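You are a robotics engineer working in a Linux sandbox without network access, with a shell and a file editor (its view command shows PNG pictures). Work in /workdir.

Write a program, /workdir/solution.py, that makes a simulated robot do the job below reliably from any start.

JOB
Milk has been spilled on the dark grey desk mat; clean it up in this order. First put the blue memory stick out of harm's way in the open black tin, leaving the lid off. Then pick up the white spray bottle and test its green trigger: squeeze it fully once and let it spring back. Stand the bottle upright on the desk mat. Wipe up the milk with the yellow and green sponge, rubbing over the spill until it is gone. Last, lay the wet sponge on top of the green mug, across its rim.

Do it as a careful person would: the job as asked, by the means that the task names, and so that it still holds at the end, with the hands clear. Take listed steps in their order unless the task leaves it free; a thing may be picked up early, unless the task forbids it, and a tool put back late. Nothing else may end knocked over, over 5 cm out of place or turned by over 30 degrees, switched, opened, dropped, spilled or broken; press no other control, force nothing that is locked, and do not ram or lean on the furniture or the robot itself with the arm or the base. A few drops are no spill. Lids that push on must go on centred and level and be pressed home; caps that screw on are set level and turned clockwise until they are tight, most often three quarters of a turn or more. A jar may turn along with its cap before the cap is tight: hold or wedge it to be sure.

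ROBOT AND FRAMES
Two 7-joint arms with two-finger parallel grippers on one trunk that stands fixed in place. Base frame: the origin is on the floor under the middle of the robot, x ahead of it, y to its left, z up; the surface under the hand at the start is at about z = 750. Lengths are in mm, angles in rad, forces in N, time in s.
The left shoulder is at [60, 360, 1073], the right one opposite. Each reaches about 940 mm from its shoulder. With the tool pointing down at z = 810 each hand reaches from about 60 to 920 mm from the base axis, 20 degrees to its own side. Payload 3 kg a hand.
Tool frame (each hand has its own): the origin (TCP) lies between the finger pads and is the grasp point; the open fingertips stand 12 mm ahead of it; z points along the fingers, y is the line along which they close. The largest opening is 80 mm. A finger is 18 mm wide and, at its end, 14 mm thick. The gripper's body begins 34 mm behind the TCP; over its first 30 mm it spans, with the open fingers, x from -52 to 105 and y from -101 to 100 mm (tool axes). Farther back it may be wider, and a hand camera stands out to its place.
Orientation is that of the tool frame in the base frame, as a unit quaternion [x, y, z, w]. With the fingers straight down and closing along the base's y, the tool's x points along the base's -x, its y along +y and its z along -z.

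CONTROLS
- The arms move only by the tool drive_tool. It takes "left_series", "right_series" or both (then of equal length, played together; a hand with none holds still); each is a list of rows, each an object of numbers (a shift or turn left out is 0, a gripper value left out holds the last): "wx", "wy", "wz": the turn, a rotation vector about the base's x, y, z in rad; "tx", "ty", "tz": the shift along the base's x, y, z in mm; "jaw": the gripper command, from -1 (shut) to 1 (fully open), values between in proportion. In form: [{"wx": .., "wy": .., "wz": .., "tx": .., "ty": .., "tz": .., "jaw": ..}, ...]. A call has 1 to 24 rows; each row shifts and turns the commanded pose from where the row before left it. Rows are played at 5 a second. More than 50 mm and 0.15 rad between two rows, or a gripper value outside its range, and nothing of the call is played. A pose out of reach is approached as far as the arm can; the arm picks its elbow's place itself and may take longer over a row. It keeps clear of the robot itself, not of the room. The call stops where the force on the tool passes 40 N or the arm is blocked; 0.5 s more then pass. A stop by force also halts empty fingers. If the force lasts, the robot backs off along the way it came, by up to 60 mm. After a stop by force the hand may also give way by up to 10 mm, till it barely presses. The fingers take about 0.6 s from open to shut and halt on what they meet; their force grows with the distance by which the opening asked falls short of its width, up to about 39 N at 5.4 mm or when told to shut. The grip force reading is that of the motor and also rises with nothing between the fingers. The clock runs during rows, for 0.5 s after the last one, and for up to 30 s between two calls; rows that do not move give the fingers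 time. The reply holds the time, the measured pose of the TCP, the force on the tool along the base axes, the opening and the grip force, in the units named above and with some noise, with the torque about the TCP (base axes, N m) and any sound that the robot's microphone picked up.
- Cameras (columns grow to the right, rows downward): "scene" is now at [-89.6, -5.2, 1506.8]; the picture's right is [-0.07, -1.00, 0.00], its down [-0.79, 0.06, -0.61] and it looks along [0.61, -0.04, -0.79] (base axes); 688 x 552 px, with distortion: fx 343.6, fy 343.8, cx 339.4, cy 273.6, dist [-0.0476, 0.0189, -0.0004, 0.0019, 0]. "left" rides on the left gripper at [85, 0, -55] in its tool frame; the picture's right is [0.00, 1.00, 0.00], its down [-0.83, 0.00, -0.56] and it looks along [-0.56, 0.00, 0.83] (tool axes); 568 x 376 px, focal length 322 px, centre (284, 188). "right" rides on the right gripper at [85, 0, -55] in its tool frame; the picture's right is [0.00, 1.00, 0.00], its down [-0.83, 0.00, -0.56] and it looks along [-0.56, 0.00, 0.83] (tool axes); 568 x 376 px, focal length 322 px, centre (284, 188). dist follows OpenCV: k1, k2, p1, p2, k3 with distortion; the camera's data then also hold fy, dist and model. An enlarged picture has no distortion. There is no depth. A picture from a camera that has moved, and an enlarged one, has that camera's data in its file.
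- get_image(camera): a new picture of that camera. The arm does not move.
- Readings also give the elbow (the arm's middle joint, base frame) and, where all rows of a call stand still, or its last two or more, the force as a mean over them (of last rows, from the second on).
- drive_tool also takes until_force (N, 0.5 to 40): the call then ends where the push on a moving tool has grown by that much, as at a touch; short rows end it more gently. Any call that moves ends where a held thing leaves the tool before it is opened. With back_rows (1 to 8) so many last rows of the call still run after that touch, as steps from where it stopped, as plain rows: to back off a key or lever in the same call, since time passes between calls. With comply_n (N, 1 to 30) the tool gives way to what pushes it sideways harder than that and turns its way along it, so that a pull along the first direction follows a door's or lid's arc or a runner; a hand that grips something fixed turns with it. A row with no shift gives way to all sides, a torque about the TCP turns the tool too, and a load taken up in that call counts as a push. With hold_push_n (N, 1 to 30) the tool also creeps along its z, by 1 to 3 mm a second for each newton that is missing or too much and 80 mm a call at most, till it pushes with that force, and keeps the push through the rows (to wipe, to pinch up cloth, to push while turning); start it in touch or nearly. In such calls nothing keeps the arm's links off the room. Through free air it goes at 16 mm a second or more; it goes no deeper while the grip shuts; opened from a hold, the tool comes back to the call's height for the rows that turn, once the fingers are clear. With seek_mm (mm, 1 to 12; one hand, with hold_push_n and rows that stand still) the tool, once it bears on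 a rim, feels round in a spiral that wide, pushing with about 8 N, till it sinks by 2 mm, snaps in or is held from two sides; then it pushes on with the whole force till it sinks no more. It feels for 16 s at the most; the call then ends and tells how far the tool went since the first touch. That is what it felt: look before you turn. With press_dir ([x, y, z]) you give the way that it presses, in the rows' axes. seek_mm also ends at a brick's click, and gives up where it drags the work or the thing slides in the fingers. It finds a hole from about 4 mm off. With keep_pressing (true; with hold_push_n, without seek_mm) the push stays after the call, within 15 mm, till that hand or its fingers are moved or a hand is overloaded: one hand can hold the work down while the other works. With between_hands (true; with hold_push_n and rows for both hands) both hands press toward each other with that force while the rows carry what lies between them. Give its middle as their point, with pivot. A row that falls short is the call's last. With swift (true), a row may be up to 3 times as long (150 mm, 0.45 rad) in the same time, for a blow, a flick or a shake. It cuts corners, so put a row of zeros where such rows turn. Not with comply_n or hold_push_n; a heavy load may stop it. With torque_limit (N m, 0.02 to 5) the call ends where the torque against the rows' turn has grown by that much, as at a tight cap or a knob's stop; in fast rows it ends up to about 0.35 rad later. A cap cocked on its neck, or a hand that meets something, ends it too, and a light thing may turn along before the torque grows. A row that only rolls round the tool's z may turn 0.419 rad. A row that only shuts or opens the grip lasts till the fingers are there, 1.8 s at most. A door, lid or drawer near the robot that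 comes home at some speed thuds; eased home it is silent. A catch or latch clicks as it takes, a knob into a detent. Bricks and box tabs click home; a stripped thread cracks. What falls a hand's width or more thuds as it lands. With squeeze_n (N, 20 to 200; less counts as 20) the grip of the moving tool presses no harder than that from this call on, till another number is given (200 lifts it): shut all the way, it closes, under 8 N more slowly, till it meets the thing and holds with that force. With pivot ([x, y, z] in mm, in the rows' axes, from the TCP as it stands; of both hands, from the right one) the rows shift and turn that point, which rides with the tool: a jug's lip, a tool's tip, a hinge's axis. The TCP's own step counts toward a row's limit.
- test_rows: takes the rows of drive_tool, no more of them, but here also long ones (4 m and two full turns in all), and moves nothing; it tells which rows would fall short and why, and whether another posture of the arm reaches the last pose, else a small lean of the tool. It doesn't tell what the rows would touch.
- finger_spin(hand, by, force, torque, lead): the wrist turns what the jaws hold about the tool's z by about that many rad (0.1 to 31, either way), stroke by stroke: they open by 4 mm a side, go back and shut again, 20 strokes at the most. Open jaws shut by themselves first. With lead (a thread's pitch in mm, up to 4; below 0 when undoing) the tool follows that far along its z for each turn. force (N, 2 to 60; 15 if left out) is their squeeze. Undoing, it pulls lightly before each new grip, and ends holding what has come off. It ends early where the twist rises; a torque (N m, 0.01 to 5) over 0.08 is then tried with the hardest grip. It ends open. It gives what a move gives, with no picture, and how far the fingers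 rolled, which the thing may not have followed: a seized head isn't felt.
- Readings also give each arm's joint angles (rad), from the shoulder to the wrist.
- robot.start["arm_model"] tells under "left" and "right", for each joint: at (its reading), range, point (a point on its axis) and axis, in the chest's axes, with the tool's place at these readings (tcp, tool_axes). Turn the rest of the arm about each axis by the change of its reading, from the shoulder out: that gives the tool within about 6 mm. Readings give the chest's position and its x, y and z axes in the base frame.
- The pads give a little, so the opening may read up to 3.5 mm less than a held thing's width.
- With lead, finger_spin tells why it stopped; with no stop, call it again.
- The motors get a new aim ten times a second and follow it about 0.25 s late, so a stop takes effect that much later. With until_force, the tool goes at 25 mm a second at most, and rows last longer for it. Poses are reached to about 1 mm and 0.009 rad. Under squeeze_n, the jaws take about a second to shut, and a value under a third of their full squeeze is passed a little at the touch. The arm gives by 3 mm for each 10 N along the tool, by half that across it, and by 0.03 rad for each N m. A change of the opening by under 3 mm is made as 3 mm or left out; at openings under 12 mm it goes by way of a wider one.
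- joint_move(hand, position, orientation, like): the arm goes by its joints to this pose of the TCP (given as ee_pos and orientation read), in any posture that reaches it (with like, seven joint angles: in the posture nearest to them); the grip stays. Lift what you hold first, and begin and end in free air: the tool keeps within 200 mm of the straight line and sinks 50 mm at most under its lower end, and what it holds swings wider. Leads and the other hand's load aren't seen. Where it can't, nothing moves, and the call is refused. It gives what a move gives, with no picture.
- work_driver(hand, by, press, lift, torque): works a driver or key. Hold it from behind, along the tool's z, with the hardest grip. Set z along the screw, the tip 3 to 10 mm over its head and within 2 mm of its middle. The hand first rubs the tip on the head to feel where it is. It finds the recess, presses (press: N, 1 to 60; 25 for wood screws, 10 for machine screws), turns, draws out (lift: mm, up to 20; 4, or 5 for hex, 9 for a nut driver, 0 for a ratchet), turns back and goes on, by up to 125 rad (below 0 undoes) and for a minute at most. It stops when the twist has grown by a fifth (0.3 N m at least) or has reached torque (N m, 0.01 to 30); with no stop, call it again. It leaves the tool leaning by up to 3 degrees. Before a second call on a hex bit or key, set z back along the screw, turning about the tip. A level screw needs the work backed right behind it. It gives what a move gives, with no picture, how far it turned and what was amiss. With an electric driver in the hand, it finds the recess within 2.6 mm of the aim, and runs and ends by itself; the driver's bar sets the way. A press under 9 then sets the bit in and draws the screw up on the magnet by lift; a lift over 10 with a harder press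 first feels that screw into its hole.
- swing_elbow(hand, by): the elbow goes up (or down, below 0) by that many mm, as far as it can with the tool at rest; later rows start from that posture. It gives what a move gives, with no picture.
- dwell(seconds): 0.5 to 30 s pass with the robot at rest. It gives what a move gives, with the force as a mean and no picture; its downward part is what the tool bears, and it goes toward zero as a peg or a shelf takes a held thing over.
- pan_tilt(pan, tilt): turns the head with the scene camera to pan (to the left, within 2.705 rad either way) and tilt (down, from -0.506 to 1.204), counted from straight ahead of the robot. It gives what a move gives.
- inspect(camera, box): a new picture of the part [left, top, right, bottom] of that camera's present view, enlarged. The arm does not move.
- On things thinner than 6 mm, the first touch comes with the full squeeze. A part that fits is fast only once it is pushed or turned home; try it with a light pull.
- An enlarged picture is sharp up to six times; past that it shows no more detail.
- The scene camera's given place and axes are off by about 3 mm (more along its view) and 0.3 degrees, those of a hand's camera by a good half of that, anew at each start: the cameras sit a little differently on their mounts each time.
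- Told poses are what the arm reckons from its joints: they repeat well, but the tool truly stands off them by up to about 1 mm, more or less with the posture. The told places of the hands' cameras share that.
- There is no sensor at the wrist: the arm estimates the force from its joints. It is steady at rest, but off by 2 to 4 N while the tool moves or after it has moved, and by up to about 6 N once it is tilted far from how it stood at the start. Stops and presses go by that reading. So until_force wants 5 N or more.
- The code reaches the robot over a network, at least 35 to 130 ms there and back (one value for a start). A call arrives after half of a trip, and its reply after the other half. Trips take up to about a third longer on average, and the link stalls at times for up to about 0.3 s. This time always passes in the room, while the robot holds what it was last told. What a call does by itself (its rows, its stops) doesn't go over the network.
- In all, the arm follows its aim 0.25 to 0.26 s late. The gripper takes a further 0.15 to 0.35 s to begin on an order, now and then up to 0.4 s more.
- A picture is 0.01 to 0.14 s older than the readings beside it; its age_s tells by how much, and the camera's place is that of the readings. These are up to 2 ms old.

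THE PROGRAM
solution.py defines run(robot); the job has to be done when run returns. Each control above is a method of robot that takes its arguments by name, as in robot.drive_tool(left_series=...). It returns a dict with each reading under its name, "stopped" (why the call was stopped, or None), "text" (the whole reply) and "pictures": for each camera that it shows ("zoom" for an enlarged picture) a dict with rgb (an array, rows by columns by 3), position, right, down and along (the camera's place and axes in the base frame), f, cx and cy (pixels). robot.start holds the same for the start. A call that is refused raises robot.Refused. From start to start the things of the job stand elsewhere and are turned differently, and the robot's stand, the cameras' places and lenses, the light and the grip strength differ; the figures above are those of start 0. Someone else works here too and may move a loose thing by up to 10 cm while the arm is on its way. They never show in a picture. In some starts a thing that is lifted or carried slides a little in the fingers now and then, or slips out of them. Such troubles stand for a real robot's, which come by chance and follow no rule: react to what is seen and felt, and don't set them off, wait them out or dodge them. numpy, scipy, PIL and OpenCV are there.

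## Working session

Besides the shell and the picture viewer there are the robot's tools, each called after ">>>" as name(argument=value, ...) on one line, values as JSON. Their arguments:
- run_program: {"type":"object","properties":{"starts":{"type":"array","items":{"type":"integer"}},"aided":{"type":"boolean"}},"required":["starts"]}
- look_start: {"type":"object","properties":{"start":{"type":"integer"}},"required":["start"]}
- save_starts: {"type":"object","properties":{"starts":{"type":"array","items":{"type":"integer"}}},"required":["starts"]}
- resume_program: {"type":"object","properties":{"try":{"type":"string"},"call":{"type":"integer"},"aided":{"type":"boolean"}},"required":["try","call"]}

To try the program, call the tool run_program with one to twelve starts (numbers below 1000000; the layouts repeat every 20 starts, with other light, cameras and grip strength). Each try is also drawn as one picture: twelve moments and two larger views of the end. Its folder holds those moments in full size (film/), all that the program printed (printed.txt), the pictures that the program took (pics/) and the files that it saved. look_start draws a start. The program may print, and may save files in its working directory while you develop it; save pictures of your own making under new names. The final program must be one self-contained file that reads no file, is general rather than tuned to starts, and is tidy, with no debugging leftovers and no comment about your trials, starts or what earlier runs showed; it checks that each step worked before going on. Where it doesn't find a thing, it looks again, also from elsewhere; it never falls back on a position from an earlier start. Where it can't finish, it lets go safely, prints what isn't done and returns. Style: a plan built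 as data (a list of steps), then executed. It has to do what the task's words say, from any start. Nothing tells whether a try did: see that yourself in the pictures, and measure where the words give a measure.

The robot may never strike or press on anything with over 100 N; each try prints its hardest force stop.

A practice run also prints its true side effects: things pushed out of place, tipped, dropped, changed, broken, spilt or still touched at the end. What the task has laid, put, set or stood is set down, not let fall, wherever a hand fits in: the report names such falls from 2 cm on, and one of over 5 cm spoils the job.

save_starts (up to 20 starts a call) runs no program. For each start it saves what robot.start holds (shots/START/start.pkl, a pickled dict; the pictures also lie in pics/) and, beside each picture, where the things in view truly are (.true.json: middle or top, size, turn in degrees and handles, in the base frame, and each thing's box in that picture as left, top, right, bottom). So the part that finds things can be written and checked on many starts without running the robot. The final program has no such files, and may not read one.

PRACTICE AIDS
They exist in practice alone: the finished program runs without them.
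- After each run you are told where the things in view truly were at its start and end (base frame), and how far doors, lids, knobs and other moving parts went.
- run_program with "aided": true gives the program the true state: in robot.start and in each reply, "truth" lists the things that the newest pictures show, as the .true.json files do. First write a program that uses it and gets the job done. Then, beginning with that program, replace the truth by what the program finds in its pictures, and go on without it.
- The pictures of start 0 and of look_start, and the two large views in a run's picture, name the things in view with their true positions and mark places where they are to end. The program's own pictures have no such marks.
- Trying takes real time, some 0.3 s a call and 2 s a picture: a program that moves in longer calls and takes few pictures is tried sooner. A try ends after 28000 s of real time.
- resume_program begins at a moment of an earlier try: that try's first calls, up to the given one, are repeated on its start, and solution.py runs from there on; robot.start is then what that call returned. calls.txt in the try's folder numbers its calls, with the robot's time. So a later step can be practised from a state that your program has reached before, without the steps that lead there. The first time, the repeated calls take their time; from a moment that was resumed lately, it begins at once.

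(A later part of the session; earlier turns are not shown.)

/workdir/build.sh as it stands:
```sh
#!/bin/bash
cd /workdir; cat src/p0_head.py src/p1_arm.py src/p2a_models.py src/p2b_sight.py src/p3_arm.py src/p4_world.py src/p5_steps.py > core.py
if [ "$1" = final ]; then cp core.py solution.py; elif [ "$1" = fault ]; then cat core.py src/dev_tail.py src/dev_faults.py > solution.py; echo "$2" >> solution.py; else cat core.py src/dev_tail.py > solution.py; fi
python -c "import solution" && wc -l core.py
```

View /workdir/milk_check.png

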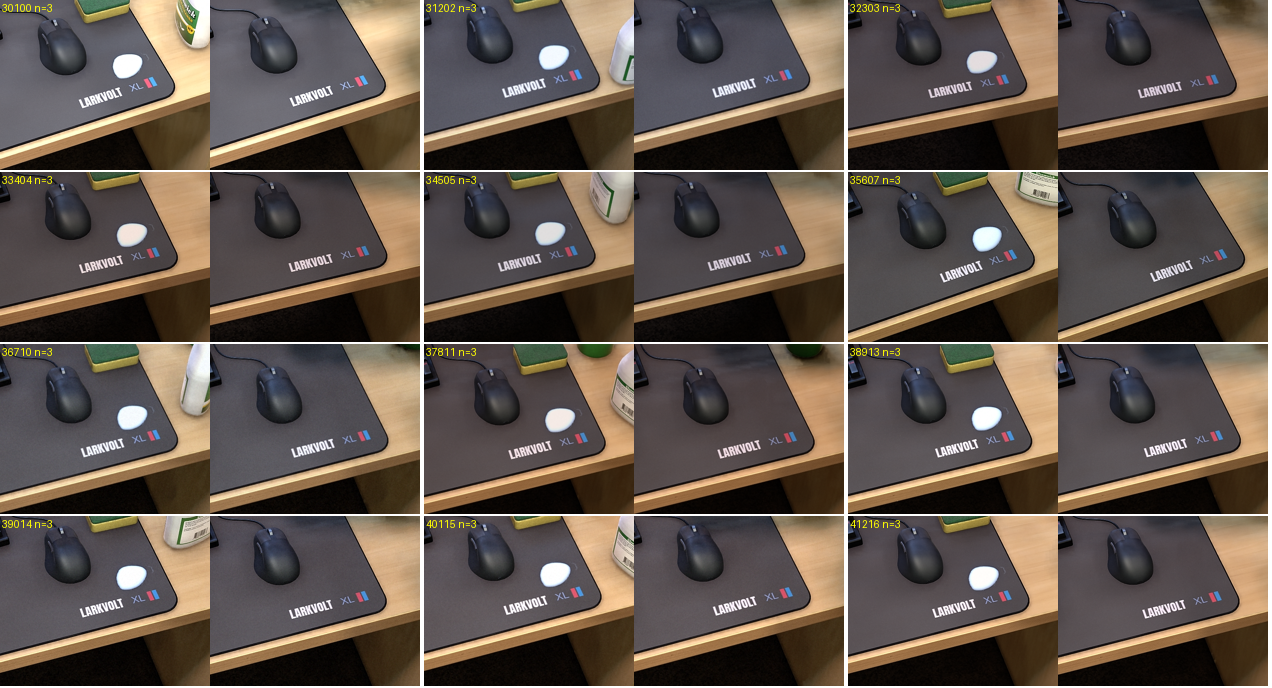

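```bash
cd /workdir && cp solution.py final_v2.py && python - <<'E'
ab={'drive_tool':'d','joint_move':'j','get_image':'I','pan_tilt':'p','inspect':'Z','dwell':'w'}
for d in ('38913','39014'):
    L=[l.split() for l in open(f'runs/031_start{d}/calls.txt')]
    print(d,' '.join(l[0]+ab[l[3]] for l in L[50:66]))
E
cat > solution.py <<'E'
def run(robot):
    print([l for l in robot.start["text"].split("\n") if any(k in l for k in ("right_ee", "right_grip", "right_grasp", "right_force", "heard", "stopped"))])
    r = robot.dwell(seconds=1.5)
    print(r["right_gripper_width"], r["right_grasp_force"])
E
```

```text
38913 51I 52p 53Z 54d 55d 56d 57I 58d 59w 60d 61w 62d 63d 64d 65j 66j
39014 51d 52d 53d 54I 55d 56w 57d 58I 59d 60d 61d 62d 63d 64j 65I 66p
```

>>> resume_program(try="031_start38913", call=60, aided=true)

```text
start 38913: the program ran to its end; ended at 85 s after 1 calls; force stops 0; side effects: desk sponge was laid on the spill, not wiped over it; picture: runs/032_start38913/film.png
truly, at the start (base frame, mm): memory stick middle [648.0, -667.0, 754.0], turned 165.0 degrees; tin middle [414.0, -581.0, 758.0], turned 99.0 degrees; spray bottle middle [510.0, -488.0, 885.0], turned -109.0 degrees; spray bottle trigger middle [522.0, -453.0, 975.0], turned to -0.0 degrees (shut 0.0, open 20.0); desk mat middle [554.0, 114.0, 752.0], turned -90.0 degrees; sponge middle [600.0, -280.0, 770.0]; mug middle [647.0, -471.0, 797.0], turned 175.0 degrees; tin lid middle [410.0, -730.0, 751.0], turned -90.0 degrees; number pad full stop key middle [600.0, -38.0, 777.0], slid to -0.0 (shut 0.0, open 4.0); number pad zero key middle [597.0, -9.0, 777.0], slid to -0.0 (shut 0.0, open 4.0); tablet plug middle [657.0, -587.0, 781.0], turned -167.0 degrees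; right arrow key middle [594.0, 24.0, 777.0], slid to -0.0 (shut 0.0, open 4.0); memory stick middle [601.0, -653.0, 754.0], turned 172.0 degrees; number pad enter key middle [611.0, -56.0, 777.0], slid to -0.0 (shut 0.0, open 4.0); left mouse button middle [561.0, -157.0, 781.0], slid to -0.0 (shut 0.0, open 1.0); down arrow key middle [592.0, 43.0, 777.0], slid to -0.0 (shut 0.0, open 4.0)
truly, at the end (base frame, mm): memory stick middle [415.0, -591.0, 758.0], turned 10.0 degrees; tin middle [414.0, -581.0, 758.0], turned 98.0 degrees; spray bottle middle [504.0, -487.0, 885.0], turned -109.0 degrees; spray bottle trigger middle [516.0, -452.0, 975.0], turned to -0.0 degrees (shut 0.0, open 20.0); desk mat middle [554.0, 114.0, 752.0], turned -90.0 degrees; sponge middle [600.0, -280.0, 770.0]; mug middle [647.0, -471.0, 797.0], turned 175.0 degrees; tablet plug middle [657.0, -587.0, 781.0], turned -167.0 degrees; drive plug middle [704.0, -577.0, 781.0], turned -167.0 degrees; usb hub middle [667.0, -585.0, 762.0], turned -167.0 degrees; memory stick middle [601.0, -653.0, 754.0], turned 172.0 degrees; drive cord middle [812.0, -527.0, 846.0]; alt key middle [569.0, 301.0, 777.0], slid to -0.0 (shut 0.0, open 4.0); system key middle [567.0, 325.0, 777.0], slid to -0.0 (shut 0.0, open 4.0); control key middle [564.0, 349.0, 777.0], slid to -0.0 (shut 0.0, open 4.0); space key middle [575.0, 230.0, 777.0], slid to -0.0 (shut 0.0, open 4.0)
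truly, parts that move: spray bottle trigger turns from 0 (shut) to 20 (open) degrees: -0 at the start, -0 to -0 on the way, -0 at the end; number pad full stop key slides from 0 (shut) to 4 (open) mm: -0 at the start, -0 to -0 on the way, -0 at the end; number pad zero key slides from 0 (shut) to 4 (open) mm: -0 at the start, -0 to -0 on the way, -0 at the end; right arrow key slides from 0 (shut) to 4 (open) mm: -0 at the start, -0 to -0 on the way, -0 at the end; number pad enter key slides from 0 (shut) to 4 (open) mm: -0 at the start, -0 to -0 on the way, -0 at the end; left mouse button slides from 0 (shut) to 1 (open) mm: -0 at the start, -0 to -0 on the way, -0 at the end; down arrow key slides from 0 (shut) to 4 (open) mm: -0 at the start, -0 to -0 on the way, -0 at the end; space key slides from 0 (shut) to 4 (open) mm: -0 at the start, -0 to -0 on the way, -0 at the end
['right_ee_pos: [508.2, -492.5, 1041.7]', 'right_force: [1.7, 0.6, -1.2]', 'right_gripper_width: 0.0', 'right_grasp_force: 33.1', 'stopped in row 5 (right hand): the held thing left the tool; the commanded pose is now the measured one']
0.0 33.1
```

>>> resume_program(try="031_start39014", call=57, aided=true)

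```text
start 39014: the program ran to its end; ended at 83 s after 1 calls; force stops 0; side effects: spray is still touched; desk sponge was laid on the spill, not wiped over it; picture: runs/033_start39014/film.png
truly, at the start (base frame, mm): memory stick middle [648.0, -667.0, 754.0], turned 165.0 degrees; tin middle [486.0, -589.0, 758.0], turned -22.0 degrees; spray bottle middle [518.0, -414.0, 885.0], turned 103.0 degrees; spray bottle trigger middle [526.0, -450.0, 975.0], turned to -0.0 degrees (shut 0.0, open 20.0); desk mat middle [554.0, 114.0, 752.0], turned -90.0 degrees; sponge middle [600.0, -280.0, 770.0]; mug middle [644.0, -424.0, 797.0], turned 4.0 degrees; tablet middle [834.0, 145.0, 1000.0], turned -90.0 degrees; pen middle [796.0, -173.0, 912.0], turned -2.0 degrees; number pad full stop key middle [600.0, -38.0, 777.0], slid to -0.0 (shut 0.0, open 4.0); number pad zero key middle [597.0, -9.0, 777.0], slid to -0.0 (shut 0.0, open 4.0); number pad three key middle [619.0, -36.0, 777.0], slid to -0.0 (shut 0.0, open 4.0); number pad two key middle [617.0, -17.0, 777.0], slid to -0.0 (shut 0.0, open 4.0); number pad enter key middle [611.0, -56.0, 777.0], slid to -0.0 (shut 0.0, open 4.0); number pad one key middle [615.0, 2.0, 777.0], slid to -0.0 (shut 0.0, open 4.0); number pad six key middle [638.0, -34.0, 777.0], slid to -0.0 (shut 0.0, open 4.0)
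truly, at the end (base frame, mm): memory stick middle [495.0, -593.0, 758.0], turned 71.0 degrees; tin middle [486.0, -589.0, 758.0], turned -21.0 degrees; spray bottle middle [515.0, -414.0, 901.0], turned 103.0 degrees; spray bottle trigger middle [524.0, -449.0, 991.0], turned to -0.0 degrees (shut 0.0, open 20.0); desk mat middle [554.0, 114.0, 752.0], turned -90.0 degrees; sponge middle [600.0, -280.0, 770.0]; mug middle [644.0, -424.0, 797.0], turned 4.0 degrees; tablet plug middle [657.0, -587.0, 781.0], turned -167.0 degrees; right mouse button middle [562.0, -185.0, 779.0], slid to -0.0 (shut 0.0, open 1.0); tablet cord middle [777.0, -309.0, 832.0]; mouse wheel middle [562.0, -171.0, 782.0], turned to -0.0 degrees (shut 0.0, open 360.0); drive plug middle [704.0, -576.0, 781.0], turned -167.0 degrees; usb hub middle [667.0, -585.0, 762.0], turned -167.0 degrees; alt key middle [569.0, 302.0, 777.0], slid to -0.0 (shut 0.0, open 4.0); computer mouse middle [526.0, -167.0, 774.0], turned -88.0 degrees; system key middle [567.0, 325.0, 777.0], slid to -0.0 (shut 0.0, open 4.0)
truly, parts that move: spray bottle trigger turns from 0 (shut) to 20 (open) degrees: -0 at the start, -0 to -0 on the way, -0 at the end; number pad full stop key slides from 0 (shut) to 4 (open) mm: -0 at the start, -0 to -0 on the way, -0 at the end; number pad zero key slides from 0 (shut) to 4 (open) mm: -0 at the start, -0 to -0 on the way, -0 at the end; number pad three key slides from 0 (shut) to 4 (open) mm: -0 at the start, -0 to -0 on the way, -0 at the end; number pad two key slides from 0 (shut) to 4 (open) mm: -0 at the start, -0 to -0 on the way, -0 at the end; number pad enter key slides from 0 (shut) to 4 (open) mm: -0 at the start, -0 to -0 on the way, -0 at the end; number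 pad one key slides from 0 (shut) to 4 (open) mm: -0 at the start, -0 to -0 on the way, -0 at the end; number pad six key slides from 0 (shut) to 4 (open) mm: -0 at the start, -0 to -0 on the way, -0 at the end
['right_ee_pos: [515.2, -411.3, 1042.3]', 'right_force: [-1.3, -0.3, -8.3]', 'right_gripper_width: 23.8', 'right_grasp_force: 34.3']
23.8 33.8
```

```bash
cd /workdir && ./build.sh final && cmp solution.py final_v2.py && cmp solution.py runs/031_start38913/solution.py && md5sum solution.py
```

```text
1323 core.py
eeead0de1a8daadcb3286ecbcbb5bc95  solution.py
```

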